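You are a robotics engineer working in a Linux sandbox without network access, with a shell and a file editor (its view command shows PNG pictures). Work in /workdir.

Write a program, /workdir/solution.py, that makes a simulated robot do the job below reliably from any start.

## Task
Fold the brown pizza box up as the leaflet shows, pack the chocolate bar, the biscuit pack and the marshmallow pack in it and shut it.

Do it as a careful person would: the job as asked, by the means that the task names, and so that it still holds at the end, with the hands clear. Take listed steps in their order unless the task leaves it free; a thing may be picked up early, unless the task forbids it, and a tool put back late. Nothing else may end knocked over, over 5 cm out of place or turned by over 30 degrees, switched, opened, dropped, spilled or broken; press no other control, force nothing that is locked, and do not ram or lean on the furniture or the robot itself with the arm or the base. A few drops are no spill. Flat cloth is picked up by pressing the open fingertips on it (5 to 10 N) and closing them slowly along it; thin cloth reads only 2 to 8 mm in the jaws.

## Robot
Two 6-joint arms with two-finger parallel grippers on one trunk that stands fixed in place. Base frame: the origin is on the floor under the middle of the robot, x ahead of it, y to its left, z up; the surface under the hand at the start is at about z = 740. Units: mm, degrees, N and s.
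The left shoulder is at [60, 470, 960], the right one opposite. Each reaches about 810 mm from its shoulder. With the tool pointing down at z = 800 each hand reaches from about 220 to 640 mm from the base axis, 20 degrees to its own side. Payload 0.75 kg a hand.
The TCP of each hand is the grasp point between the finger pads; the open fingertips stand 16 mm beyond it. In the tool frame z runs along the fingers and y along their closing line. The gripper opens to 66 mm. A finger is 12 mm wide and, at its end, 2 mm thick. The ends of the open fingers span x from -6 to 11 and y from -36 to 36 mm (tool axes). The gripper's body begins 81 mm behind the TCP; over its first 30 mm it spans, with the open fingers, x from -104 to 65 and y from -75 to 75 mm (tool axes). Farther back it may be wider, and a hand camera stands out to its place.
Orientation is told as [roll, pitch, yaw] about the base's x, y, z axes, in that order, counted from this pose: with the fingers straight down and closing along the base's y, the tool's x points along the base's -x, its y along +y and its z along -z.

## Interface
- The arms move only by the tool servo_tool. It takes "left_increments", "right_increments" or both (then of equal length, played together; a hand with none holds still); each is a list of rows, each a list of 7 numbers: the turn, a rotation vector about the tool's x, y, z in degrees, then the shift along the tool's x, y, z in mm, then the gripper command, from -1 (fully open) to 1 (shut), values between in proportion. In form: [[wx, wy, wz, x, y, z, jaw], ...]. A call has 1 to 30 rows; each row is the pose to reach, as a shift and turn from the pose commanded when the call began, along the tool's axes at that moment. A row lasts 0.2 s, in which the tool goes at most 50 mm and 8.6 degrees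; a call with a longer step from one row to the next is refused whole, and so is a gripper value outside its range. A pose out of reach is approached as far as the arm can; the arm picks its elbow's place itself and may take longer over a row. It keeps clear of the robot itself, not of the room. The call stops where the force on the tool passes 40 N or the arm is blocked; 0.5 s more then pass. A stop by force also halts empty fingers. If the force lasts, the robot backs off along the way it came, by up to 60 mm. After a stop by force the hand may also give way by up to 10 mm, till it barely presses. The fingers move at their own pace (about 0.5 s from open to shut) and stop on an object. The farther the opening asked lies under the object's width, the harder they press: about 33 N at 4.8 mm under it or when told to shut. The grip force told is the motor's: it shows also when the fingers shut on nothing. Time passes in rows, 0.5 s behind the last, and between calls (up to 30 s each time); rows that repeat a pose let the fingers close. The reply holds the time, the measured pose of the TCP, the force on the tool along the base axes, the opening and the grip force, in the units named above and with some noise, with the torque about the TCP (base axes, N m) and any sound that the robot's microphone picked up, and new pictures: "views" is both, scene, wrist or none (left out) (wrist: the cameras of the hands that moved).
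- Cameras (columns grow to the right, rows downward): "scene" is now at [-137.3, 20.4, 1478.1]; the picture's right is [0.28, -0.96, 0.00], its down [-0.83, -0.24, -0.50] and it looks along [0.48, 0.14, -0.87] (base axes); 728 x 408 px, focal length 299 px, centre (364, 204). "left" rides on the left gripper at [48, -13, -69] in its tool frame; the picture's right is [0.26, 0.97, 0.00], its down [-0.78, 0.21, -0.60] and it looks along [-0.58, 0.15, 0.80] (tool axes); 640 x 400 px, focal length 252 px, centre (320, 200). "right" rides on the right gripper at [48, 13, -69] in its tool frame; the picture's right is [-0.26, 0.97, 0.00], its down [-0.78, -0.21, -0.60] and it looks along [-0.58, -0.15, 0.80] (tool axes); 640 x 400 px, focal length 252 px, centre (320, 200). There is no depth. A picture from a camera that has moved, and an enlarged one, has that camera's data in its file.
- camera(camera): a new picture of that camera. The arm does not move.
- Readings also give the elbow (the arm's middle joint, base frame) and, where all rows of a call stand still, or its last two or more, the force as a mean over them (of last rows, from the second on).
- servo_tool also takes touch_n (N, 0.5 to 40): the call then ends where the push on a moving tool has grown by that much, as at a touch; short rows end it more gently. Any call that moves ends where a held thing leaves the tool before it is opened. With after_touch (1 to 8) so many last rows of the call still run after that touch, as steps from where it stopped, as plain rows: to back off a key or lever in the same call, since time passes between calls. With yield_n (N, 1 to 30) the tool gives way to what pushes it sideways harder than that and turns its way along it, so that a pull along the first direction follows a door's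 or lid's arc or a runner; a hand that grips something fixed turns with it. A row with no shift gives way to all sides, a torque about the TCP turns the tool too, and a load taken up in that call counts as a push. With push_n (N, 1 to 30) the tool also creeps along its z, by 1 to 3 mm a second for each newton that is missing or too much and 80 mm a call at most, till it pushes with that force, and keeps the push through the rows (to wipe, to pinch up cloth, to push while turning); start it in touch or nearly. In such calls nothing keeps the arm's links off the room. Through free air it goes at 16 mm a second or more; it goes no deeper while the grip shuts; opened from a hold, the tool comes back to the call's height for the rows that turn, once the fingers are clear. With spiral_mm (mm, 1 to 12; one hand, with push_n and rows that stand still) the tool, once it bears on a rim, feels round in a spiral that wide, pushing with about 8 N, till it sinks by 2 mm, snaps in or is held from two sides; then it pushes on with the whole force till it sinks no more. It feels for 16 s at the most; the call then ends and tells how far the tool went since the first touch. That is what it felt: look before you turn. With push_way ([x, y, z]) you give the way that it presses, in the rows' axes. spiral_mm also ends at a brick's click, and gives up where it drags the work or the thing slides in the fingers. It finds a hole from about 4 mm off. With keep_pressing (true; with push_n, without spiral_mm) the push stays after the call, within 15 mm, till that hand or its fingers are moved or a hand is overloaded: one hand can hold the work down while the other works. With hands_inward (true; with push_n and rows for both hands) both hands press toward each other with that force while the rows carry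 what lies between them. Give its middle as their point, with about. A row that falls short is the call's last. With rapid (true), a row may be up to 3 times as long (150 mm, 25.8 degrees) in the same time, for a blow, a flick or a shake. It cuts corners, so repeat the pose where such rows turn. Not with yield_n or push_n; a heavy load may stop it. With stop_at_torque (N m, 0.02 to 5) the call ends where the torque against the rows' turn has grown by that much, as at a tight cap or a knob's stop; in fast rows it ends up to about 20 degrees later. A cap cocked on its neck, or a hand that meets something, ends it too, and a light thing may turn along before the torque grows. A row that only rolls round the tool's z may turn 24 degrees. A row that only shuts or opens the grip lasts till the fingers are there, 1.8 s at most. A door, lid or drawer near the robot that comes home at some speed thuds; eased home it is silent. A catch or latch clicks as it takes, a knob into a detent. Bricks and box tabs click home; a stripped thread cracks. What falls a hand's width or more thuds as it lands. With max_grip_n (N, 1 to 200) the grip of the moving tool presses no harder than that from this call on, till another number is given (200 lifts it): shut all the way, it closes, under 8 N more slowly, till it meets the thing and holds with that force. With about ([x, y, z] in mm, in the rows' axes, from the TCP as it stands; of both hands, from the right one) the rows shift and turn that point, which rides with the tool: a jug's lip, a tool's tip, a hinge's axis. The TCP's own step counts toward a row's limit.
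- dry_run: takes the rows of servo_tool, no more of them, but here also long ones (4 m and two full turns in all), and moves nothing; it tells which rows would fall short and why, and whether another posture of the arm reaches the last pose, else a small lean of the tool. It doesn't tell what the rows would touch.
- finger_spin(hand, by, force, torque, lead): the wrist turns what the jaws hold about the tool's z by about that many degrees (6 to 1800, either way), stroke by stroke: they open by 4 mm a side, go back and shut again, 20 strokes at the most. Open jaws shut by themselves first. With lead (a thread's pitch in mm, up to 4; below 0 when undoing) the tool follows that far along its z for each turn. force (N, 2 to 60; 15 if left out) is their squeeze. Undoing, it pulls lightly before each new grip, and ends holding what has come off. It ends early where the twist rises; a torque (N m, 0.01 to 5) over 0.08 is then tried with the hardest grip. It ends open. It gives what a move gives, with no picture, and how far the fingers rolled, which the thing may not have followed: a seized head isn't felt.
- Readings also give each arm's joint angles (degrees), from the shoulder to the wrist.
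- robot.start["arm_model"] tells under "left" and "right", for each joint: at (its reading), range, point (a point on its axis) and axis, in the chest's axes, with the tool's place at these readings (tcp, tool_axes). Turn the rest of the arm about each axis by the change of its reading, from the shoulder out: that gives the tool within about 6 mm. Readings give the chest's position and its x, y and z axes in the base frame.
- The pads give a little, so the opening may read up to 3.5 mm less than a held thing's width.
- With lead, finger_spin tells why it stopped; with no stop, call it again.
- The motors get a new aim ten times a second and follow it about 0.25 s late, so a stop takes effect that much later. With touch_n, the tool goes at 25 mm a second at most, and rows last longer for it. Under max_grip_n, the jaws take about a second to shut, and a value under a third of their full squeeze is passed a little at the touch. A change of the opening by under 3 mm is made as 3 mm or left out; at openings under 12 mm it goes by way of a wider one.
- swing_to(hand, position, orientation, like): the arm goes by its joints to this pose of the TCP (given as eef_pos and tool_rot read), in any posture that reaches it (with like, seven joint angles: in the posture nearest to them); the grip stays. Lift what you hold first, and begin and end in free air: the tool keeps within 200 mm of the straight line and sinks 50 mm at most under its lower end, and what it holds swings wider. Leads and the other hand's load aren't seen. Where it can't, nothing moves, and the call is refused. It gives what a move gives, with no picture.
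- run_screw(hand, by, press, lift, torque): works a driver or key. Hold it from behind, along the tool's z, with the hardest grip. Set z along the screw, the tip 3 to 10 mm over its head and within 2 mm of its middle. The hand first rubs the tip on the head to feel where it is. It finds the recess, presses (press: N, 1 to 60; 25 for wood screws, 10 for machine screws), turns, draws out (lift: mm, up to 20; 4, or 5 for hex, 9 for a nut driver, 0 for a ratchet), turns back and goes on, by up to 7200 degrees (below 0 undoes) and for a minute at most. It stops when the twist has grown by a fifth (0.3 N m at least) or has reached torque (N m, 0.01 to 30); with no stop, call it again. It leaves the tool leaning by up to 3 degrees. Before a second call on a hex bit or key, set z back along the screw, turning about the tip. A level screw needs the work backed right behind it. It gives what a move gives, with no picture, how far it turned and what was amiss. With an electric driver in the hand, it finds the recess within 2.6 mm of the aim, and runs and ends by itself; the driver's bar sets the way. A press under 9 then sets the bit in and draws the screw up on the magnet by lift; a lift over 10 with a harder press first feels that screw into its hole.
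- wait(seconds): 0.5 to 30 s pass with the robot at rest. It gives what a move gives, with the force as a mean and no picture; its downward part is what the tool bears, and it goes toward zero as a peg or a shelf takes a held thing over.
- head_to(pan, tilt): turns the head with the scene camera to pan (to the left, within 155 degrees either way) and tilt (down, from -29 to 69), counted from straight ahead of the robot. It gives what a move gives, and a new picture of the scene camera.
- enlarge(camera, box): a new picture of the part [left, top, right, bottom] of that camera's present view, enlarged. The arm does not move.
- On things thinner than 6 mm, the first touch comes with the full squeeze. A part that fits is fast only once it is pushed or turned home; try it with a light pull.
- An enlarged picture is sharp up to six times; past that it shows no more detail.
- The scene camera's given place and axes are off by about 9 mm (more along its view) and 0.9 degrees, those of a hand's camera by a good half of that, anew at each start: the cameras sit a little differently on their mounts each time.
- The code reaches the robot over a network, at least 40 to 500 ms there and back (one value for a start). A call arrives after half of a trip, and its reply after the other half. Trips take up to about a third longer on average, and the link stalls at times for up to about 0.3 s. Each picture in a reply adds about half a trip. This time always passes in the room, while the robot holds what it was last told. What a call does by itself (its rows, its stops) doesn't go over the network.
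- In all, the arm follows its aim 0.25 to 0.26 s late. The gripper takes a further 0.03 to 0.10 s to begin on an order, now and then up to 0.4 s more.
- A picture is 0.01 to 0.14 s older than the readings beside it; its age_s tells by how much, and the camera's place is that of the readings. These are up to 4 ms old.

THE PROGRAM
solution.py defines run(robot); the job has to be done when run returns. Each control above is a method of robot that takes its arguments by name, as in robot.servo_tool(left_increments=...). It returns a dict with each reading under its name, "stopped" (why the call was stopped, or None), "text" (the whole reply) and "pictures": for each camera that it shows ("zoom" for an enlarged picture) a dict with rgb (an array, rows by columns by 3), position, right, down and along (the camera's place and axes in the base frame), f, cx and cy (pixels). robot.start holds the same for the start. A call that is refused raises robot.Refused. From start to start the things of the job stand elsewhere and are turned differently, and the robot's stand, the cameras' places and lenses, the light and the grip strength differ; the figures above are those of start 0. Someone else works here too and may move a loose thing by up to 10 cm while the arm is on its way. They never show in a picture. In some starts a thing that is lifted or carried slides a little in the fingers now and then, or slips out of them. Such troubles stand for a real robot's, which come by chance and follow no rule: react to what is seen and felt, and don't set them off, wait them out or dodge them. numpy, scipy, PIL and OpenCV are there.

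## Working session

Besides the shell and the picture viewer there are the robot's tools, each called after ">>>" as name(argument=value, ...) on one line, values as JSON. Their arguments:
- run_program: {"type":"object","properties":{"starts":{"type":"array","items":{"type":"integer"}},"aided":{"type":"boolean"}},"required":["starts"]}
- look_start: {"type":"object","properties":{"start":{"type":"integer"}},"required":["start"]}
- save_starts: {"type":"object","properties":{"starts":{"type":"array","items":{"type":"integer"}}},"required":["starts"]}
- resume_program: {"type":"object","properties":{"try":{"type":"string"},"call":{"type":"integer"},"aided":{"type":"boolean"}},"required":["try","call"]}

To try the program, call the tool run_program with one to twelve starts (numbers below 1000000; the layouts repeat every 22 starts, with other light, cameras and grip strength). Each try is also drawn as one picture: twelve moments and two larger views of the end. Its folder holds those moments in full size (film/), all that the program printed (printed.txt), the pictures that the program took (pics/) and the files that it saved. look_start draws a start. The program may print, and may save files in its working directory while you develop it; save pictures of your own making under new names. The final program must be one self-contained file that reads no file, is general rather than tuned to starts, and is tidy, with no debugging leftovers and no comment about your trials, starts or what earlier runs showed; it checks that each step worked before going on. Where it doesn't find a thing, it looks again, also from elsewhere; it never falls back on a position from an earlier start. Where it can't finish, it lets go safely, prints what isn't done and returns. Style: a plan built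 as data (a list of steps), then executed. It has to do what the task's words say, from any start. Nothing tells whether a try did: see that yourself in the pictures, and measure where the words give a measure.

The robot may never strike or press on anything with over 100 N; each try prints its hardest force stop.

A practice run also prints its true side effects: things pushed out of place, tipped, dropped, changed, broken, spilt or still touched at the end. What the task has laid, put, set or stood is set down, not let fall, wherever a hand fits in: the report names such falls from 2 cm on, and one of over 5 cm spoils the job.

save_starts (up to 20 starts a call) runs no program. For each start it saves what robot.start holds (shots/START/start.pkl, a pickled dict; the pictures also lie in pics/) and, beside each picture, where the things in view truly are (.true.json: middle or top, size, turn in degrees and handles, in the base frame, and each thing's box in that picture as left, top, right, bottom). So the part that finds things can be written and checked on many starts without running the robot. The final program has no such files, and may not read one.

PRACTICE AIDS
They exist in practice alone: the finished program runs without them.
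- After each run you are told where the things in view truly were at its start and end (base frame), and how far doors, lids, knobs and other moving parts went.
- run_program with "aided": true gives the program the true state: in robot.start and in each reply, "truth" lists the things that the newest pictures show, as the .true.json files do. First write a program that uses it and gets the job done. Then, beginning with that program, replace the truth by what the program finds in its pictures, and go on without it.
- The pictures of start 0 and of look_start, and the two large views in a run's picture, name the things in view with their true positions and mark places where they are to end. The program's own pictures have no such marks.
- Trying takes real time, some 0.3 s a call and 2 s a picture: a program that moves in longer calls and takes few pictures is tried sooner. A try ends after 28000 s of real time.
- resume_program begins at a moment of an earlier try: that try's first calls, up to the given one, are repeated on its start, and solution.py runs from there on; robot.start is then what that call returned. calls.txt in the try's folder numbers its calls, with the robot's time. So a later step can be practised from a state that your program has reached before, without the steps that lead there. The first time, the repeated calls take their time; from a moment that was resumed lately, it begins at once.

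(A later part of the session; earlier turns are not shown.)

```bash
cd /workdir; ls; wc -l src/*; cat build.py
```

```text
L
S
__pycache__
build.py
dev
mk.sh
pics
runs
shots
solution.py
src
start0
tmp
    49 src/a_head.py
    65 src/b_arm.py
   104 src/c_card.py
   402 src/d_eye.py
   138 src/e_move.py
  1053 src/f_job.py
    54 src/g_plan.py
  1865 total
"""python3 build.py EXPERIMENT.py [RUNDIR K]   |   python3 build.py final"""
import sys,glob,base64,pickle,re,py_compile
parts=[open(f).read() for f in sorted(glob.glob('/workdir/src/[a-f]_*.py'))]
if sys.argv[1]=='final':
    t=''.join(parts)+open('/workdir/src/g_plan.py').read()
    t=''.join(l for l in t.splitlines(True) if not l.rstrip().endswith('# DEV'))
else:
    res=None
    if len(sys.argv)>2:
        d=glob.glob(f'/workdir/runs/{sys.argv[2]}*')[0]; k=-1 if sys.argv[3][0]=='s' else int(sys.argv[3]); raw=open(f'{d}/ck{k:02d}.pkl' if k>=0 else f'{d}/{sys.argv[3]}.pkl','rb').read()
        D=pickle.loads(raw); D['n']=int(sys.argv[4]) if len(sys.argv)>4 else D['n']; res=(k,base64.b64encode(pickle.dumps(D)).decode()); print('resume',d.split('/')[-1],'call',D['n'])
    t=''.join(parts)+open('/workdir/src/g_plan.py').read()+'\n'+open('/workdir/dev/hooks.py').read()+f'RESUME = {res!r}\n'+open(sys.argv[1]).read()+'\n'+open('/workdir/dev/run.py').read()
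open('/workdir/solution.py','w').write(t); py_compile.compile('/workdir/solution.py',doraise=True)
```

```bash
cd /workdir; cat src/a_head.py src/b_arm.py
```

```text
"""Folds a pizza box from its flat blank, packs three packs in it and shuts it.

Lengths are in mm, angles in degrees, forces in N. The box frame has its origin on the table under the
middle of the box's floor, Y toward the lid, X toward the box's right side and Z up.
"""
import re
from itertools import product

import cv2
import numpy as np
from scipy.spatial.transform import Rotation

TABLE = 740.
HANDS = ('left', 'right')
X, Y, Z = np.eye(3)


class Failed(Exception):
    """A step could not be done."""


class Stopped(Failed):
    """A move ended early."""


def unit(v):
    return np.asarray(v, float) / np.linalg.norm(v)


def turn(vector):
    """The rotation matrix of a rotation vector."""
    return cv2.Rodrigues(np.radians(np.asarray(vector, float)))[0]


def turn_of(R):
    return np.degrees(Rotation.from_matrix(R).as_rotvec())


def frame(z, y):
    """Tool axes with the fingers along z, closing as nearly along y as that allows."""
    z = unit(z)
    y = unit(y - z * (y @ z))
    return np.c_[np.cross(y, z), y, z]


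def wrap(angle):
    return (angle + 180) % 360 - 180


# ---------------------------------------------------------------------------------------------- arms

SHOULDER = {'left': np.array([60., 470, 960]), 'right': np.array([60., -470, 960])}
PLATE = 170., 880.                                      # front edge and top of the plate that bears the arms
UPPER_ARM, FOREARM, HAND = 305.9, 300., 199.8
DOWN = np.diag([-1., 1, -1])
FLANGE = np.array([[0., 0, 1], [0, 1, 0], [-1, 0, 0]])
STIFFNESS = np.array([3.2, 7., 4.6, 1.1, 1.9, .6])      # N m per degree
PLAY = np.array([.13, .71, .37, .12, .16, .15])         # how far friction keeps each joint behind its aim
TIP_X, TIP_Z = 3.7, 16.5                                # middle of a fingertip's edge in the tool frame


def joints_of(hand, p, R):
    """Joint angles of the elbow-up posture."""
    W = p - HAND * R[:, 2] - SHOULDER[hand]
    D = min(np.linalg.norm(W), UPPER_ARM + FOREARM - 1)
    rise = np.arctan2(W[2], np.hypot(*W[:2])) + np.arccos((UPPER_ARM ** 2 + D * D - FOREARM ** 2) / (2 * UPPER_ARM * D))
    bend = np.arccos((D * D - UPPER_ARM ** 2 - FOREARM ** 2) / (2 * UPPER_ARM * FOREARM))
    q = np.degrees([np.arctan2(W[1], W[0]), -rise, bend])
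    Q = (turn(Z * q[0]) @ turn(Y * (q[1] + q[2]))).T @ R @ FLANGE.T
    wrist = [np.arctan2(Q[1, 0], -Q[2, 0]), np.arccos(np.clip(Q[0, 0], -1, 1)), np.arctan2(Q[0, 1], Q[0, 2])]
    return np.r_[q, np.degrees(wrist)]


def chain(hand, q):
    """The tool's place and axes, and a point and the axis of each joint."""
    p, R, points, axes = SHOULDER[hand], np.eye(3), [], []
    for angle, axis, length in zip(q, (Z, Y, Y, X, Y, X), (0, UPPER_ARM, FOREARM, 0, 0, HAND)):
        R = R @ turn(axis * angle)
        points.append(p)
        axes.append(R @ axis)
        p = p + length * R[:, 0]
    return p, R @ FLANGE, np.array(points), np.array(axes)


def block(low, high):
    return np.array([[x, y, z] for x in (low[0], high[0]) for y in (low[1], high[1]) for z in (low[2], high[2])], float)


def gripper_blocks(lens):
    return [block((-32, -75, -115), (28, 75, -81)), block((-32, -30, -230), (32, 30, -115)),
            block((-108, -24, -150), (-30, 24, -98)), block((30, lens - 12, -100), (66, lens + 12, -62))]


PLATE_HULL = block((0, -600, PLATE[1] - 10), (PLATE[0], 600, PLATE[1]))
BLOCKS = {'left': gripper_blocks(-13), 'right': gripper_blocks(13)}
GRIPPER = {hand: np.vstack(BLOCKS[hand]) for hand in HANDS}
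SKIN = {hand: np.vstack([(part[:, None] + part).reshape(-1, 3) / 2 for part in BLOCKS[hand]]) for hand in HANDS}


def arm_hulls(hand, q, width):
    """The arm as convex pieces, each given by its corners (base frame)."""
    p, R, points, _ = chain(hand, q)
    parts = [np.vstack([block((-2, s * width / 2, 17), (9.5, s * (width / 2 + 1), 17)),
                        block((-26, s * width / 2, -81), (35, s * (width / 2 + 28), -45))]) for s in (-1, 1)]
    link = block((-38,) * 3, (38,) * 3)
    return ([part @ R.T + p for part in parts + BLOCKS[hand]]
            + [np.vstack([link + points[k], link + points[k + 1]]) for k in (1, 2)])


def read_pose(reply, hand):
    return (np.array(reply[hand + '_eef_pos'], float),
            Rotation.from_euler('xyz', reply[hand + '_tool_rot'], degrees=True).as_matrix() @ DOWN)
```

```bash
cd /workdir; cat src/c_card.py src/e_move.py
```

```text
# ------------------------------------------------------------------------------------------ the blank

def mirror(points, sx=1, sy=1):
    return [(x * sx, y * sy) for x, y in points]


def across(*points):
    return list(points) + mirror(points[::-1], -1)


CARD = 3.
SIDES = {'right': 1, 'left': -1}
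EAR = [(94.5, 93.2), (141.1, 93.2), (141.1, 132), (131.3, 152.4), (94.5, 152.4)]
WING = [(87.3, 151.5), (103.5, 161), (118.5, 177), (127, 192), (130.5, 207), (130.5, 306.5), (87.3, 323)]
TAB = [(34, -201), (67.5, -201), (66.5, -206), (35, -206)]
# Each panel: the panel it hangs on, a point of its crease, the way it lies from there, its flat outlines.
# The floor's angle is how far the tray is rocked up about the back wall's crease.
PANELS = {
    'floor': (None, (0, 96.7), (0, -1), [across((93, -96.6), (93, 96.7))]),
    'front': ('floor', (0, -96.6), (0, -1), [across((93.5, -96.6), (93.5, -147.7))]),
    'rim': ('front', (0, -147.7), (0, -1), [across((89.5, -147.7), (89.5, -154.2))]),
    'inner': ('rim', (0, -154.2), (0, -1), [across((89.4, -154.2), (86.8, -202.3)), TAB, mirror(TAB, -1)]),
    'back': ('floor', (0, 96.7), (0, 1), [across((92.5, 96.7), (92.5, 147.5))]),
    'lid': ('back', (0, 147.5), (0, 1), [across((87.3, 147.5), (87.3, 331))]),
    'flap': ('lid', (0, 331), (0, 1), [across((83.2, 331), (71, 372.7))])}
for _side, _sign in SIDES.items():
    PANELS[_side + ' side'] = ('floor', (91.5 * _sign, 0), (_sign, 0),
                               [mirror([(91.5, -93.2), (143, -93.2), (143, 93.2), (91.5, 93.2)], _sign)])
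    PANELS[_side + ' front ear'] = (_side + ' side', (0, -93.2), (0, -1), [mirror(EAR, _sign, -1)])
    PANELS[_side + ' back ear'] = (_side + ' side', (0, 93.2), (0, 1), [mirror(EAR, _sign)])
    PANELS[_side + ' wing'] = ('lid', (87.3 * _sign, 0), (_sign, 0), [mirror(WING, _sign)])
NAMES = list(PANELS)
# A stretch of the cut edge that faces up when a panel stands: its ends on the flat blank.
CUT_EDGES = {}
for _side, _sign in SIDES.items():
    for _part, _ends in (('side', [(143, -85), (143, 85)]), ('front ear', [(141.1, -103), (141.1, -131)]),
                         ('back ear', [(141.1, 103), (141.1, 131)]), ('wing', [(130.5, 210), (130.5, 303)])):
        CUT_EDGES[f'{_side} {_part}'] = mirror(_ends, _sign)
SWING = {name: (-60, 110) for name in NAMES if 'ear' in name} | {'lid': (-25, 95), 'back': (0, 95), 'front': (0, 95), 'rim': (0, 95)}
OUTLINES = [(i, np.array(points, float)) for i, name in enumerate(NAMES) for points in PANELS[name][3]]


def panel_frames(angles):
    """For each panel, the rotation and shift from the flat blank to the box frame (angles: one a panel)."""
    R, t = {None: np.eye(3)}, {None: np.zeros(3)}
    for (name, (parent, crease, way, _)), angle in zip(PANELS.items(), angles):
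        crease, fold = np.array([*crease, CARD / 2]), turn(np.array([way[1], -way[0], 0]) * angle)
        R[name], t[name] = R[parent] @ fold, R[parent] @ (crease - fold @ crease) + t[parent]
    return np.array([R[name] for name in NAMES]), np.array([t[name] for name in NAMES])


def card_hulls(frames):
    return [np.vstack([np.c_[points, np.full(len(points), z)] for z in (0, CARD)]) @ frames[0][i].T + frames[1][i]
            for i, points in OUTLINES]


def edge_samples(step=5.):
    """Points on the edges of both faces of each panel: their panels, flat places and edge directions."""
    rows = []
    for i, points in OUTLINES:
        for a, b in zip(points, np.roll(points, -1, 0)):
            count = max(1, int(np.linalg.norm(b - a) / step))
            rows += [[i, *(a + (k + .5) / count * (b - a)), z, *unit(b - a), 0] for k in range(count) for z in (0, CARD)]
    rows = np.array(rows)
    return rows[:, 0].astype(int), rows[:, 1:4], rows[:, 4:]


EDGE_PANEL, EDGE_POINT, EDGE_WAY = edge_samples()


def place(frames, panels, points):
    return np.einsum('nij,nj->ni', frames[0][panels], points) + frames[1][panels]


def on_panel(name, point, angles):
    """Where a point of the flat blank lies when the creases named stand at these angles."""
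    return place(panel_frames([angles.get(k, 0.) for k in NAMES]), [NAMES.index(name)], np.array([point], float))[0]


# Each pack: its length, width and height, and the range of its hue (blue over red, counted from the card's).
PACKS = {'chocolate bar': ((125, 40, 17), (.36, 9)), 'biscuit pack': ((125, 42, 22), (-9, .12)),
         'marshmallow pack': ((125, 44, 22), (.12, .36))}


def pack_hull(name, pose, height=0.):
    length, width, tall = PACKS[name][0]
    return block((-length / 2, -width / 2, 0), (length / 2, width / 2, tall)) @ turn(Z * pose[2]).T + [*pose[:2], TABLE + height]


def finger_samples():
    """Points on the outline of the open fingertips (tool frame), edge directions and points inside."""
    rows = []
    for s in (-1, 1):
        near, far = np.array([8.8, 33.3 * s, 17.]), np.array([-1.5, 33.3 * s, 17.])
        for start, way, spots in ((near, far - near, np.linspace(.2, .8, 6)),
                                  (far, np.array([-.14, 0, -1]), np.linspace(2, 10, 5)),
                                  (near, np.array([.2, .46 * s, -1]), np.linspace(2, 14, 7))):
            rows += [[start + u * way, unit(way), (near + far) / 2 - 10 * Z] for u in spots]
    return np.array(rows).transpose(1, 0, 2)


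FINGER_POINT, FINGER_WAY, FINGER_INSIDE = finger_samples()


# --------------------------------------------------------------------------------------------- moving

OPEN = 66.


def limited(last, pose):
    """The pose, or as much of the way to it as one row can go."""
    step, twist = pose[0] - last[0], turn_of(pose[1] @ last[1].T)
    share = 1 / max(1, np.linalg.norm(step) / 49, np.linalg.norm(twist) / 8.4)
    return last[0] + share * step, turn(share * twist) @ last[1]


class Goal:
    """Where a hand is to be: its true pose, its opening and the force it is to exert (base frame).

    What is left out stays as it was. A goal marked free is reached by the joints instead of on a line.
    """

    def __init__(self, p=None, R=None, width=None, push=None, free=False):
        self.p, self.R, self.width, self.push, self.free = p, R, width, push, free

    def after(self, last):
        return Goal(*[getattr(last, k) if getattr(self, k) is None else getattr(self, k)
                      for k in ('p', 'R', 'width', 'push')], self.free)


class Arms:
    """Moves the hands to true poses, allowing for joint offsets, joint friction and softness."""

    def __init__(self, robot, eye):
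        self.robot, self.eye, self.reply = robot, eye, robot.start
        self.goal, self.sent, self.q, self.way, self.clicks = {}, {}, {}, {}, 0
        for hand in HANDS:
            self.take_over(hand, min(OPEN, self.width(hand)))

    def call(self, name, **arguments):
        reply = getattr(self.robot, name)(**arguments)
        DEV.called(reply)  # DEV
        if 'left_eef_pos' in reply:
            self.reply = reply
            self.clicks += ''.join(re.findall('heard.*', reply['text'])).count('click')
        return reply

    def width(self, hand):
        return self.reply[hand + '_grip_width']

    def grip(self, hand):
        return self.reply[hand + '_grasp_force']

    def force(self, hand):
        return np.array(self.reply[hand + '_contact_force'], float)

    def torque(self, hand):
        return np.array(self.reply[hand + '_wrist_torque'], float)

    def pose(self, hand):
        """Where the hand truly is."""
        return chain(hand, joints_of(hand, *read_pose(self.reply, hand)) + self.eye.offsets(hand))[:2]

    def take_over(self, hand, width):
        """Starts afresh from where the hand is read to be."""
        self.sent[hand] = read_pose(self.reply, hand)
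        self.q[hand], self.way[hand] = joints_of(hand, *self.sent[hand]), np.zeros(6)
        self.goal[hand] = Goal(*self.pose(hand), width, np.zeros(3))

    def trim(self, hand):
        """In free air: takes what the hand lies off its goal into the next move."""
        if DEV.fake: return  # DEV
        (p, R), (p_goal, R_goal) = read_pose(self.reply, hand), chain(hand, self.q[hand])[:2]
        self.sent[hand] = (self.sent[hand][0] + .8 * (p - p_goal), turn(.8 * turn_of(R @ R_goal.T)) @ self.sent[hand][1])

    def rows(self, hand, goals, speed, spin):
        rows, last = [], self.goal[hand]
        for goal in goals:
            goal = goal.after(last)
            if goal.free:
                qa, qb = joints_of(hand, last.p, last.R), joints_of(hand, goal.p, goal.R)

                def between(u):
                    return chain(hand, qa + u * (qb - qa))[:2]
            else:
                def between(u):
                    return last.p + u * (goal.p - last.p), turn(u * turn_of(goal.R @ last.R.T)) @ last.R
            poses = [between(u) for u in np.linspace(0, 1, 9)]
            count = 8 * max(max(np.linalg.norm(b[0] - a[0]) / speed, np.linalg.norm(turn_of(b[1] @ a[1].T)) / spin)
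                            for a, b in zip(poses, poses[1:]))
            count = max(1, int(np.ceil(max(count, np.linalg.norm(goal.push - last.push) / 7) - 1e-3)))
            rows += [Goal(*between(u), goal.width, last.push + u * (goal.push - last.push))
                     for u in np.arange(1, count + 1) / count]
            last = goal
        return rows

    def command(self, hand, goal):
        """The pose to ask for, so that the hand comes to its goal."""
        q = joints_of(hand, goal.p, goal.R) - self.eye.offsets(hand)
        self.way[hand] = np.clip(self.way[hand] * (not goal.push.any()) + wrap(q - self.q[hand]) / .1, -1, 1)
        self.q[hand] = q
        if DEV.fake: return goal.p, goal.R  # DEV
        p, _, points, axes = chain(hand, q)
        lead = PLAY * self.way[hand] + np.cross(axes, p - points) @ goal.push / 1000 / STIFFNESS
        lead[1] -= .23 + .0031 * (np.linalg.norm((p - SHOULDER[hand])[:2]) - 450)
        lead[4] -= .12
        return chain(hand, q + lead)[:2]

    def move(self, paths, speed=28., spin=6.5, views=None, carrying=False, **options):
        """Takes each hand named through its goals; a hand that presses on something keeps pressing."""
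        paths = {hand: self.rows(hand, goals, speed, spin) for hand, goals in paths.items()}
        paths.update({hand: [goal] for hand, goal in self.goal.items() if hand not in paths and goal.push.any()})
        count = max(map(len, paths.values()))
        for first in range(0, count, 30):
            arguments = dict(options, views=views) if views and first + 30 >= count else dict(options)
            for hand, rows in paths.items():
                (p0, R0), increments = self.sent[hand], []
                for k in range(first, min(count, first + 30)):
                    self.goal[hand] = goal = rows[min(k, len(rows) - 1)]
                    self.sent[hand] = p, R = limited(self.sent[hand], self.command(hand, goal))
                    increments.append(np.r_[turn_of(R0.T @ R), R0.T @ (p - p0), 1 - 2 * goal.width / OPEN].tolist())
                arguments[hand + '_increments'] = increments
            reply = self.call('servo_tool', **arguments)
            trouble = reply['stopped'] or ''.join(re.findall('.*out of reach.*', reply['text']))
            if trouble:
                row = re.search(r'row (\d+)', trouble)
                done = first + (int(row[1]) if row else 0)
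                rest = {hand: rows[min(done, len(rows) - 1):] for hand, rows in paths.items()}
                for hand in paths:
                    self.take_over(hand, rest[hand][0].width)
                if carrying or not row or 'held thing' not in trouble:
                    raise Stopped(f'a move ended early: {trouble}')
                return self.move(rest, speed, spin, views, **options)
        return reply

    def attempt(self, paths, **options):
        """A move that may well be stopped; tells whether it ran to its end."""
        try:
            return bool(self.move(paths, **options))
        except Stopped:
            return False
```

```bash
cd /workdir; cat src/d_eye.py
```

```text
# --------------------------------------------------------------------------------------------- seeing

BROWN, GREY, GREEN = (.16, -.27), (0, .02), (-.2, -.17)  # card, robot's plate and table: logs of red and blue over green
CELL = 4.
MAP = np.dstack(np.mgrid[100:900:CELL, -600:600:CELL])  # x and y of each cell in a map of the table


def disc(radius):
    return cv2.getStructuringElement(cv2.MORPH_ELLIPSE, (2 * radius + 1,) * 2)


def beyond_box(yaw, size):
    """For a patch of a map, how far each cell lies outside a turned rectangle in its middle."""
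    return (abs(np.dstack(np.mgrid[-24:25, -24:25]) * CELL @ turn(Z * yaw)[:2, :2]) - np.array(size) / 2).max(2)


def cells(points):
    """Where points lie on a map: column, row."""
    return (points[..., 1::-1] - MAP[0, 0, ::-1]) / CELL


def footprint(hulls):
    """A map with 1 under these convex pieces."""
    mask = np.zeros(MAP.shape[:2], np.uint8)
    for hull in hulls:
        cv2.fillConvexPoly(mask, cv2.convexHull(np.int32(np.round(cells(hull)))), 1)
    return mask


def share_of(values, shape):
    """For each cell of a map, the weighted mean of its values under a shape that is laid there."""
    return cv2.filter2D(values, -1, np.float32(shape / abs(shape).sum()), borderType=cv2.BORDER_CONSTANT)


class View:
    """A picture with its camera's data (a hand camera's in the tool frame) and the readings of the arms."""

    def __init__(self, camera, picture, reply, gains):
        self.camera, self.rgb = camera, np.asarray(picture['rgb'])
        self.size = np.array(self.rgb.shape[1::-1])
        self.f, self.centre = picture['f'], np.array([picture['cx'], picture['cy']]) - .5
        self.p = np.array(picture['position'], float)
        self.C = Rotation.from_matrix(np.c_[picture['right'], picture['down'], picture['along']]).as_matrix()
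        self.q = {hand: joints_of(hand, *read_pose(reply, hand)) for hand in HANDS}
        self.widths = {hand: reply[hand + '_grip_width'] for hand in HANDS}
        self.open = camera in HANDS and self.widths[camera] > 65.3
        if camera in HANDS:
            p, R = read_pose(reply, camera)
            self.p, self.C = R.T @ (self.p - p), R.T @ self.C
        self.hidden = np.zeros(2 * self.size[::-1], np.uint8)
        self.develop(gains)

    def develop(self, gains):
        self.smooth = cv2.GaussianBlur(np.float32(self.rgb * gains), (0, 0), .8) + 6
        red, self.green, blue = cv2.split(self.smooth)
        self.redness, self.blueness = np.log(red / self.green), np.log(blue / self.green)
        self.brown = 2 * red - self.green - blue
        self.tone = np.clip(np.minimum(self.redness, -.04 - self.blueness) / .08, -1, 1)    # 1 on card, -1 off it

    def project(self, pose, points):
        d = (points - pose[0]) @ pose[1]
        return self.centre + self.f * d[..., :2] / np.maximum(d[..., 2:], 1)

    def normals(self, pose, points, ways):
        uv = self.project(pose, points)
        n = (self.project(pose, points + .2 * ways) - uv)[:, ::-1] * [1, -1]
        return uv, n / (np.linalg.norm(n, axis=1)[:, None] + 1e-9)

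    @staticmethod
    def sample(image, uv):
        uv = np.float32(uv)
        return cv2.remap(image, uv[..., 0], uv[..., 1], cv2.INTER_LINEAR)

    def profiles(self, image, uv, n, steps):
        line = uv[:, None] + n[:, None] * steps[:, None]
        return np.mean([self.sample(image, line + o * n[:, None, ::-1] * [1, -1]) for o in (-1.5, 0, 1.5)], 0)

    def silhouette(self, pose, hulls):
        """Convex pieces as this camera should see them, drawn at twice the picture's size."""
        mask = np.zeros(2 * self.size[::-1], np.uint8)
        for Q in hulls:
            depth = (Q - pose[0]) @ pose[1][:, 2] - 20
            a, b = np.nonzero((depth[:, None] > 0) & (depth <= 0))
            Q = np.vstack([Q[depth > 0], Q[a] + (Q[b] - Q[a]) * (depth[a] / (depth[a] - depth[b]))[:, None]])
            if len(Q) > 2:
                cv2.fillConvexPoly(mask, cv2.convexHull(np.int32(self.project(pose, Q) * 8 + 2)), 1, shift=2)
        return mask

    def card_edges(self, pose, frames, reach):
        """Matches the outline of the blank with steps from card to table: samples, normals, places found."""
        mask, points = self.silhouette(pose, card_hulls(frames)), place(frames, EDGE_PANEL, EDGE_POINT)
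        uv, n = self.normals(pose, points, place(frames, EDGE_PANEL, EDGE_POINT + EDGE_WAY) - points)

        def covered(d, mask=mask):
            at = np.clip(np.round((uv + n * d) * 2 + .5), 0, 2 * self.size - 1).astype(int)
            return mask[at[:, 1], at[:, 0]] > 0
        n *= np.where(covered(3), -1, 1)[:, None]
        seen = np.nonzero(((points - pose[0]) @ pose[1][:, 2] > 30) & (uv > 6).all(1) & (uv < self.size - 7).all(1)
                          & covered(-2) & ~(covered(1) | covered(3) | covered(5) | covered(0, self.hidden)))[0]
        uv, n, self.expected = uv[seen], n[seen], len(seen)
        if not len(seen):
            return seen, n, uv
        steps = np.arange(-reach - 4, reach + 4.1, .5)
        tone = self.profiles(self.tone, uv, n, steps)
        total, k, rows = np.cumsum(tone, 1), np.arange(8, len(steps) - 8), np.arange(len(seen))
        score = np.minimum(total[:, k - 1] - total[:, k - 8], total[:, k] - total[:, k + 7]) / 7
        score *= (tone[:, k] > 0) & (tone[:, k + 1] <= 0)
        best = np.argmax((score > .2) * (1.5 - abs(steps[k]) / reach + .3 * score), 1)
        uv = uv + n * steps[k[best], None]
        fall = -np.diff(self.profiles(self.brown, uv, n, np.arange(-4, 3.1, .5)))
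        fall = np.maximum(fall - .4 * fall.max(1)[:, None], 0) + 1e-6
        uv += n * (fall @ np.arange(-3.75, 3, .5) / fall.sum(1))[:, None]
        found = (score[rows, best] > .2) & (self.sample(self.hidden, 2 * uv[None])[0] == 0)
        return seen[found], n[found], uv[found]

    def finger_normals(self, mount):
        uv, n = self.normals(mount, FINGER_POINT, FINGER_WAY)
        return uv, n * np.sign(((uv - self.project(mount, FINGER_INSIDE)) * n).sum(1))[:, None]

    def finger_edges(self, mount, reach=4):
        uv, n = self.finger_normals(mount)
        steps = np.arange(-reach - 1, reach + 1.1, .25)
        light = self.profiles(self.green, uv, n, steps)
        rise = light[:, 8:] - light[:, :-8]
        weight = np.maximum(rise - .6 * rise.max(1)[:, None], 0)
        shift = (weight * steps[4:-4]).sum(1) / (weight.sum(1) + 1e-9)
        found = np.nonzero(rise.max(1) > 25)[0]
        return found, n[found], (uv + n * shift[:, None])[found]

    def find_fingers(self):
        """The shift of the camera on its mount at which the open fingertips are where the picture has them."""
        n = self.finger_normals((self.p, self.C))[1]
        grid = np.stack(np.meshgrid(*[np.arange(-r, r + .1) for r in (12, 11, 18)]), -1).reshape(-1, 1, 3)
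        uv = self.project((self.p, self.C), FINGER_POINT - grid)
        light = np.log(self.green)
        contrast = np.clip(self.sample(light, uv + 2.5 * n) - self.sample(light, uv - 2.5 * n), -.6, .6)
        return grid[contrast.mean(1).argmax(), 0]


class Eye:
    """One running estimate, with its covariance, of all that the pictures tell.

    It holds the scene camera's error, each arm's joint offsets and camera mount, the pose of the box
    and the angle of each crease.
    """
    ERROR = {'scene': np.arange(0, 6), 'left': np.arange(6, 18), 'right': np.arange(18, 30)}
    BOX, ANGLES = np.arange(30, 33), np.arange(33, 33 + len(NAMES))

    def __init__(self):
        arm = [1.2, .7, .7, 2, 2, 2, 4, 4, 7, .4, .4, .4]
        spread = np.array([6, 6, 12, .7, .7, .7] + 2 * arm + [.01] * (3 + len(NAMES)))
        self.x, self.P = np.zeros(len(spread)), np.diag(spread ** 2)
        self.mounted, self.limp, self.gains = set(), set(), {camera: np.ones(3) for camera in self.ERROR}
        self.carried = []

    def see(self, camera, picture, reply):
        return View(camera, picture, reply, self.gains[camera])

    def balance(self, view, hulls, colour):
        """Takes the colour cast out of a camera's pictures, by a thing whose colour is known."""
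        light = np.log(view.rgb[view.silhouette(self.camera(view), hulls)[::2, ::2] > 0] + 1.)
        if len(light) > 500:
            self.gains[view.camera] = np.exp([colour[0], 0, colour[1]] - np.median(light - light[:, 1:2], 0))
            view.develop(self.gains[view.camera])

    def state(self):
        return self.x.copy(), self.P.copy(), set(self.mounted)

    def restore(self, state):
        self.x, self.P, self.mounted = (part.copy() for part in state)

    def offsets(self, hand):
        return self.x[self.ERROR[hand][:6]]

    def box(self, x=None):
        cx, cy, yaw = (self.x if x is None else x)[self.BOX]
        return np.array([cx, cy, TABLE]), turn(Z * yaw)

    def box_hulls(self, pose=None):
        cx, cy, yaw = self.x[self.BOX] if pose is None else pose
        return [hull @ turn(Z * yaw).T + [cx, cy, TABLE] for hull in card_hulls(panel_frames(self.x[self.ANGLES]))]

    def index(self, name):
        return self.ANGLES[NAMES.index(name)]

    def angle(self, name):
        return self.x[self.index(name)]

    def doubt(self, name):
        return self.P[self.index(name), self.index(name)] ** .5

    def expect(self, name, angle, spread):
        self.forget([self.index(name)], [angle], [spread])

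    def forget(self, indices, values, spreads):
        self.x[indices], self.P[indices], self.P[:, indices] = values, 0, 0
        self.P[indices, indices] = np.square(spreads)

    def loosen(self, shift, yaw):
        """Allows for the box, and the panels that hang in the air, having moved."""
        self.P[self.BOX, self.BOX] += np.square([shift, shift, yaw])
        for name in self.limp:
            self.P[self.index(name), self.index(name)] += 25

    def slacken(self, hand):
        """Allows for an arm's joint offsets having changed with its posture."""
        joints = self.ERROR[hand][:6]
        self.P[joints, joints] += np.square([.15, .15, .15, .4, .4, .4])

    def mount(self, view, x):
        e = x[self.ERROR[view.camera]]
        return view.p + e[6:9], turn(e[9:]) @ view.C

    def camera(self, view, x=None):
        """Where the camera of a view truly is, in the base frame."""
        x = self.x if x is None else x
        e = x[self.ERROR[view.camera]]
        if view.camera == 'scene':
            return view.p + view.C @ e[:3], view.C @ turn(e[3:])
        (p, R), (pm, C) = chain(view.camera, view.q[view.camera] + e[:6])[:2], self.mount(view, x)
        return p + R @ pm, R @ C

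    def scene(self, view, x):
        """The camera in the box frame and the panels' frames; x ends with this picture's own small error."""
        (p, C), (origin, B) = self.camera(view, x), self.box(x)
        return (B.T @ (p + x[-6:-3] - origin), B.T @ turn(x[-3:]) @ C), panel_frames(x[self.ANGLES])

    def hide_arms(self, view):
        hulls = [hull for hand in HANDS for k, hull in enumerate(arm_hulls(hand, view.q[hand] + self.offsets(hand), view.widths[hand]))
                 if hand != view.camera or k < 2] + [PLATE_HULL] + self.carried
        view.hidden = cv2.dilate(view.silhouette(self.camera(view), hulls), np.ones((17, 17)))

    def update(self, view, reaches=(14, 8, 4, 3)):
        """Fits the estimate to a picture; gives the share of the box's outline that matches."""
        if view.open and view.camera not in self.mounted:
            self.forget(self.ERROR[view.camera][6:9], view.find_fingers(), [2, 2, 3])
            self.mounted.add(view.camera)
        self.hide_arms(view)
        own = np.array([.3] * 3 + [.1] * 3) * (1 if view.camera in HANDS else .1)
        prior = np.r_[self.x, np.zeros(6)]
        known = np.diag(np.r_[self.x * 0, own ** -2])
        known[:-6, :-6] = np.linalg.inv(self.P)
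        x, free = prior.copy(), np.r_[self.ERROR[view.camera], self.BOX, self.ANGLES, -6:0]
        for reach in reaches:
            seen, normal, goal = view.card_edges(*self.scene(view, x), reach)
            tips = view.finger_edges(self.mount(view, x)) if view.open else None

            def misses(x):
                pose, frames = self.scene(view, x)
                miss = ((view.project(pose, place(frames, EDGE_PANEL[seen], EDGE_POINT[seen])) - goal) * normal).sum(1)
                if tips:
                    uv = view.project(self.mount(view, x), FINGER_POINT[tips[0]])
                    miss = np.r_[miss, ((uv - tips[2]) * tips[1]).sum(1)]
                return miss
            start, first = x, misses(x)
            J = np.zeros((len(first), len(x)))
            for i in free:
                J[:, i] = (misses(x + .01 * np.eye(len(x))[i]) - first) / .01
            for scale in np.geomspace(reach / 2, max(reach / 6, .7), 5):
                miss = first + J @ (x - start)
                weight = (1 + (miss / scale) ** 2) ** -2 / (6.3 * scale)
                A = known + J.T @ (J * weight[:, None])
                x = x - np.linalg.solve(A, J.T @ (weight * miss) + known @ (x - prior))
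        self.x, self.P = x[:-6], np.linalg.inv(A)[:-6, :-6]
        share = (abs(miss[:len(seen)]) < 1.5).sum() / max(10, view.expected)
        self.share = share  # DEV
        self.last = view, x, goal, miss[:len(seen)]  # DEV
        return share

    def calibrate(self, views):
        """Fits pictures from the two hands in turn, three times over; gives their shares, a column for each hand."""
        spread = self.P.copy()
        for k, view in enumerate(views):
            if k < 2:
                self.balance(view, self.box_hulls(), BROWN)
            view.develop(self.gains[view.camera])
            self.update(view, (14, 8, 4, 3) if k > 1 else (36, 24, 14, 8, 4, 3))
        for order in (-1, 1):
            self.P = spread.copy()
            shares = [self.update(view) for view in views[::order]]
        return np.reshape(shares, (-1, 2))

    def flutes(self, view, name, angles):
        """The angle, among these, at which the panel's cut edge shows its flutes best; None if it shows at none."""
        ends = np.c_[CUT_EDGES[name], [CARD / 2] * 2]
        points = np.linspace(*ends, int(np.linalg.norm(ends[1] - ends[0])))
        light, x, ripple = np.log(view.smooth.sum(2)), np.r_[self.x, np.zeros(6)], []
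        for x[self.index(name)] in angles:
            pose, frames = self.scene(view, x)
            uv = view.project(pose, place(frames, [NAMES.index(name)] * len(points), points))[None]
            line, seen = view.sample(light, uv)[0], view.sample(view.hidden, 2 * uv)[0] == 0
            swing = np.minimum(abs(line - cv2.blur(line, (1, 9))[:, 0]), .2)
            ripple.append((swing * seen).sum() / max(seen.sum(), 20))
        ripple = np.array(ripple)
        weight = np.maximum(ripple - .6 * ripple.max(), 0) * (abs(angles - angles[ripple.argmax()]) < 8)
        self.ripple = ripple  # DEV
        if ripple.max() > max(.055, 4 * np.median(ripple)):
            return weight @ angles / weight.sum()

    def overlap(self, view, x):
        """How much of the box's outline, as it should be seen, is filled with card."""
        pose, frames = self.scene(view, np.r_[x, np.zeros(6)])
        return (view.tone * (view.silhouette(pose, card_hulls(frames)) > view.hidden)[::2, ::2]).sum()

    def search(self, view, names, shift):
        """Tries the box in many places and these creases at many angles, for a start from which a fit succeeds."""
        self.hide_arms(view)
        steps = [([self.index(name)], np.arange(*SWING.get(name, (-5, 125)), 5.)[:, None], 0) for name in names]
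        if {'back', 'lid'} <= set(names):
            steps.insert(0, ([self.index('back'), self.index('lid')], np.mgrid[0:91:10, -10:91:10].reshape(2, -1).T, 0))
        steps += [([i], np.linspace(-span, span, 13)[:, None], 1) for i, span in zip(self.BOX, (shift, shift, shift / 4))]
        for _ in range(3):
            for i, values, relative in steps:
                tries = np.tile(self.x, (len(values) + 1, 1))
                tries[1:, i] = values + relative * self.x[i]
                self.x = max(tries, key=lambda x: self.overlap(view, x) - view.f / 2400 * abs(x[i] - self.x[i]).sum())
        for name in names:
            self.expect(name, self.angle(name), max(5, self.doubt(name)))

    def table_map(self, view, image, height=0.):
        """A picture laid on the table, as a map."""
        return view.sample(image, view.project(self.camera(view), np.dstack([MAP, np.full(MAP.shape[:2], TABLE + height)])))

    def find_box(self, view, turns):
        """Seeks the box all over the table, folded as it is thought to be and turned by these angles; gives the fit, up to 1."""
        self.hide_arms(view)
        card = (view.redness > 0) & (view.redness < .33) & (view.blueness < -.1) & (view.blueness > -.55)
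        seen = self.table_map(view, np.float32((card * 1. - (view.redness < GREEN[0] / 2)) * (view.hidden[::2, ::2] == 0)), CARD)
        lens, hulls = self.camera(view)[0] - self.box()[0] - CARD * Z, card_hulls(panel_frames(self.x[self.ANGLES]))
        best = (-np.inf,)
        for yaw in self.x[self.BOX[2]] + turns:
            shape = np.zeros((201, 201), np.uint8)
            for hull in hulls:
                rays = hull @ turn(Z * yaw).T - CARD * Z - lens
                shadow = lens[:2] - rays[:, :2] * lens[2] / rays[:, 2:]
                cv2.fillConvexPoly(shape, cv2.convexHull(np.int32(np.round(shadow[:, ::-1] / CELL + 100))), 1)
            score = share_of(seen, 2. * shape - cv2.dilate(shape, np.ones((9, 9))))
            best = max(best, (score.max(), *MAP[np.unravel_index(score.argmax(), score.shape)], yaw))
        self.forget(self.BOX, best[1:], [20, 20, 4])
        return best[0]

    def in_sight(self, view):
        """The pixels that show neither the robot nor the box."""
        self.hide_arms(view)
        box = cv2.dilate(view.silhouette(self.camera(view), self.box_hulls()), np.ones((7, 7)))
        return (box | view.hidden)[::2, ::2] == 0

    def solid(self, view, height=0.):
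        """A map with 1 wherever a thing shows on the table, other than the box."""
        return np.float32(self.table_map(view, np.float32(self.in_sight(view) & (view.redness > GREEN[0] / 2)), height) > .5)

    def bulk(self, view):
        """The same for things that are too large for a pack, as the leaflet is."""
        solid = self.solid(view)
        return solid * cv2.dilate(cv2.erode(solid, disc(18)), disc(27))

    def bare(self, view):
        """The same for the bare table; the floor beside it is darker, or less green."""
        green = np.float32(self.in_sight(view) & (np.hypot(view.redness - GREEN[0], view.blueness - GREEN[1]) < .08))
        green, light = self.table_map(view, green) > .5, self.table_map(view, np.log(view.green))
        around = green & (np.linalg.norm(MAP - self.x[self.BOX[:2]], axis=2) < 350)
        return np.float32(green & (abs(light - np.median(light[around])) < .28))

    def pack_colour(self, view, name):
        """For each pixel: 1 if it has the colour of that pack, -1 if that of the table, else 0."""
        glare = view.rgb[..., 0] > 246                  # its red is stronger than the picture tells
        red, blue = np.where(glare, .06, view.redness - BROWN[0]), view.blueness - BROWN[1]
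        hue, (low, high) = blue - np.minimum(red, .1), PACKS[name][1]
        return np.float32(np.where((red < -.14) & (red + blue < 0), -1, (low < hue) & (hue < high) & (red > -.12)))

    def seek_pack(self, view, name, colour):
        """The place that has most of that pack's colour, and least around it that is not the table: x, y, yaw."""
        own = self.table_map(view, np.float32(colour > 0), 12) * (1 - cv2.dilate(self.bulk(view), disc(3))) * (MAP[..., 0] > PLATE[0])
        other, best = self.solid(view, 12), (-np.inf,)
        for yaw in range(0, 180, 6):
            beyond = beyond_box(yaw, PACKS[name][0][:2])
            score = share_of(own, beyond < 0) - .8 * share_of(other, (beyond > 14) & (beyond < 30))
            best = max(best, (score.max(), *MAP[np.unravel_index(score.argmax(), score.shape)], yaw))
        return np.array(best[1:], float)

    def fit_pack(self, view, name, pose=None):
        """Shifts a pack's outline till it covers most of its colour; gives the pose and how well it fits, up to 1."""
        colour, camera = self.pack_colour(view, name) * self.in_sight(view), self.camera(view)
        pose = self.seek_pack(view, name, colour) if pose is None else pose

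        def cover(pose):
            mask = view.silhouette(camera, [pack_hull(name, pose)])[::2, ::2] > 0
            return colour[mask].sum(), max((view.hidden[::2, ::2][mask] == 0).sum(), .85 * mask.sum(), 250)
        for step in (12, 8, 5, 3, 3, 2, 1, 1, .5):
            for way in (turn(Z * pose[2]) * [1, 1, .7]).T:
                pose = max((pose + k * step * way for k in (0, -1, 1)), key=lambda pose: cover(pose)[0])
        return pose, np.divide(*cover(pose))

    def in_tray(self, view, name):
        """How much of that pack's top shows in the tray, up to about 1. Card in shade is as yellow as a pack, but darker."""
        (origin, B), (length, width, _) = self.box(), PACKS[name][0]
        self.hide_arms(view)
        box, tray = [(view.silhouette(self.camera(view), hulls) > view.hidden)[::2, ::2]
                     for hulls in (self.box_hulls(), [block((-89, -89, 54), (89, 89, 54)) @ B.T + origin])]
        light, blue = view.green / np.median(view.green[box]), view.blueness - BROWN[1]
        own = (self.pack_colour(view, name) > 0) & ((blue > .38) | (light > 1.45) | (light > 1.1) & (abs(blue) > .12))
        return own[tray].sum() / max(1, tray.sum()) * 178 ** 2 / (length * width)
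```

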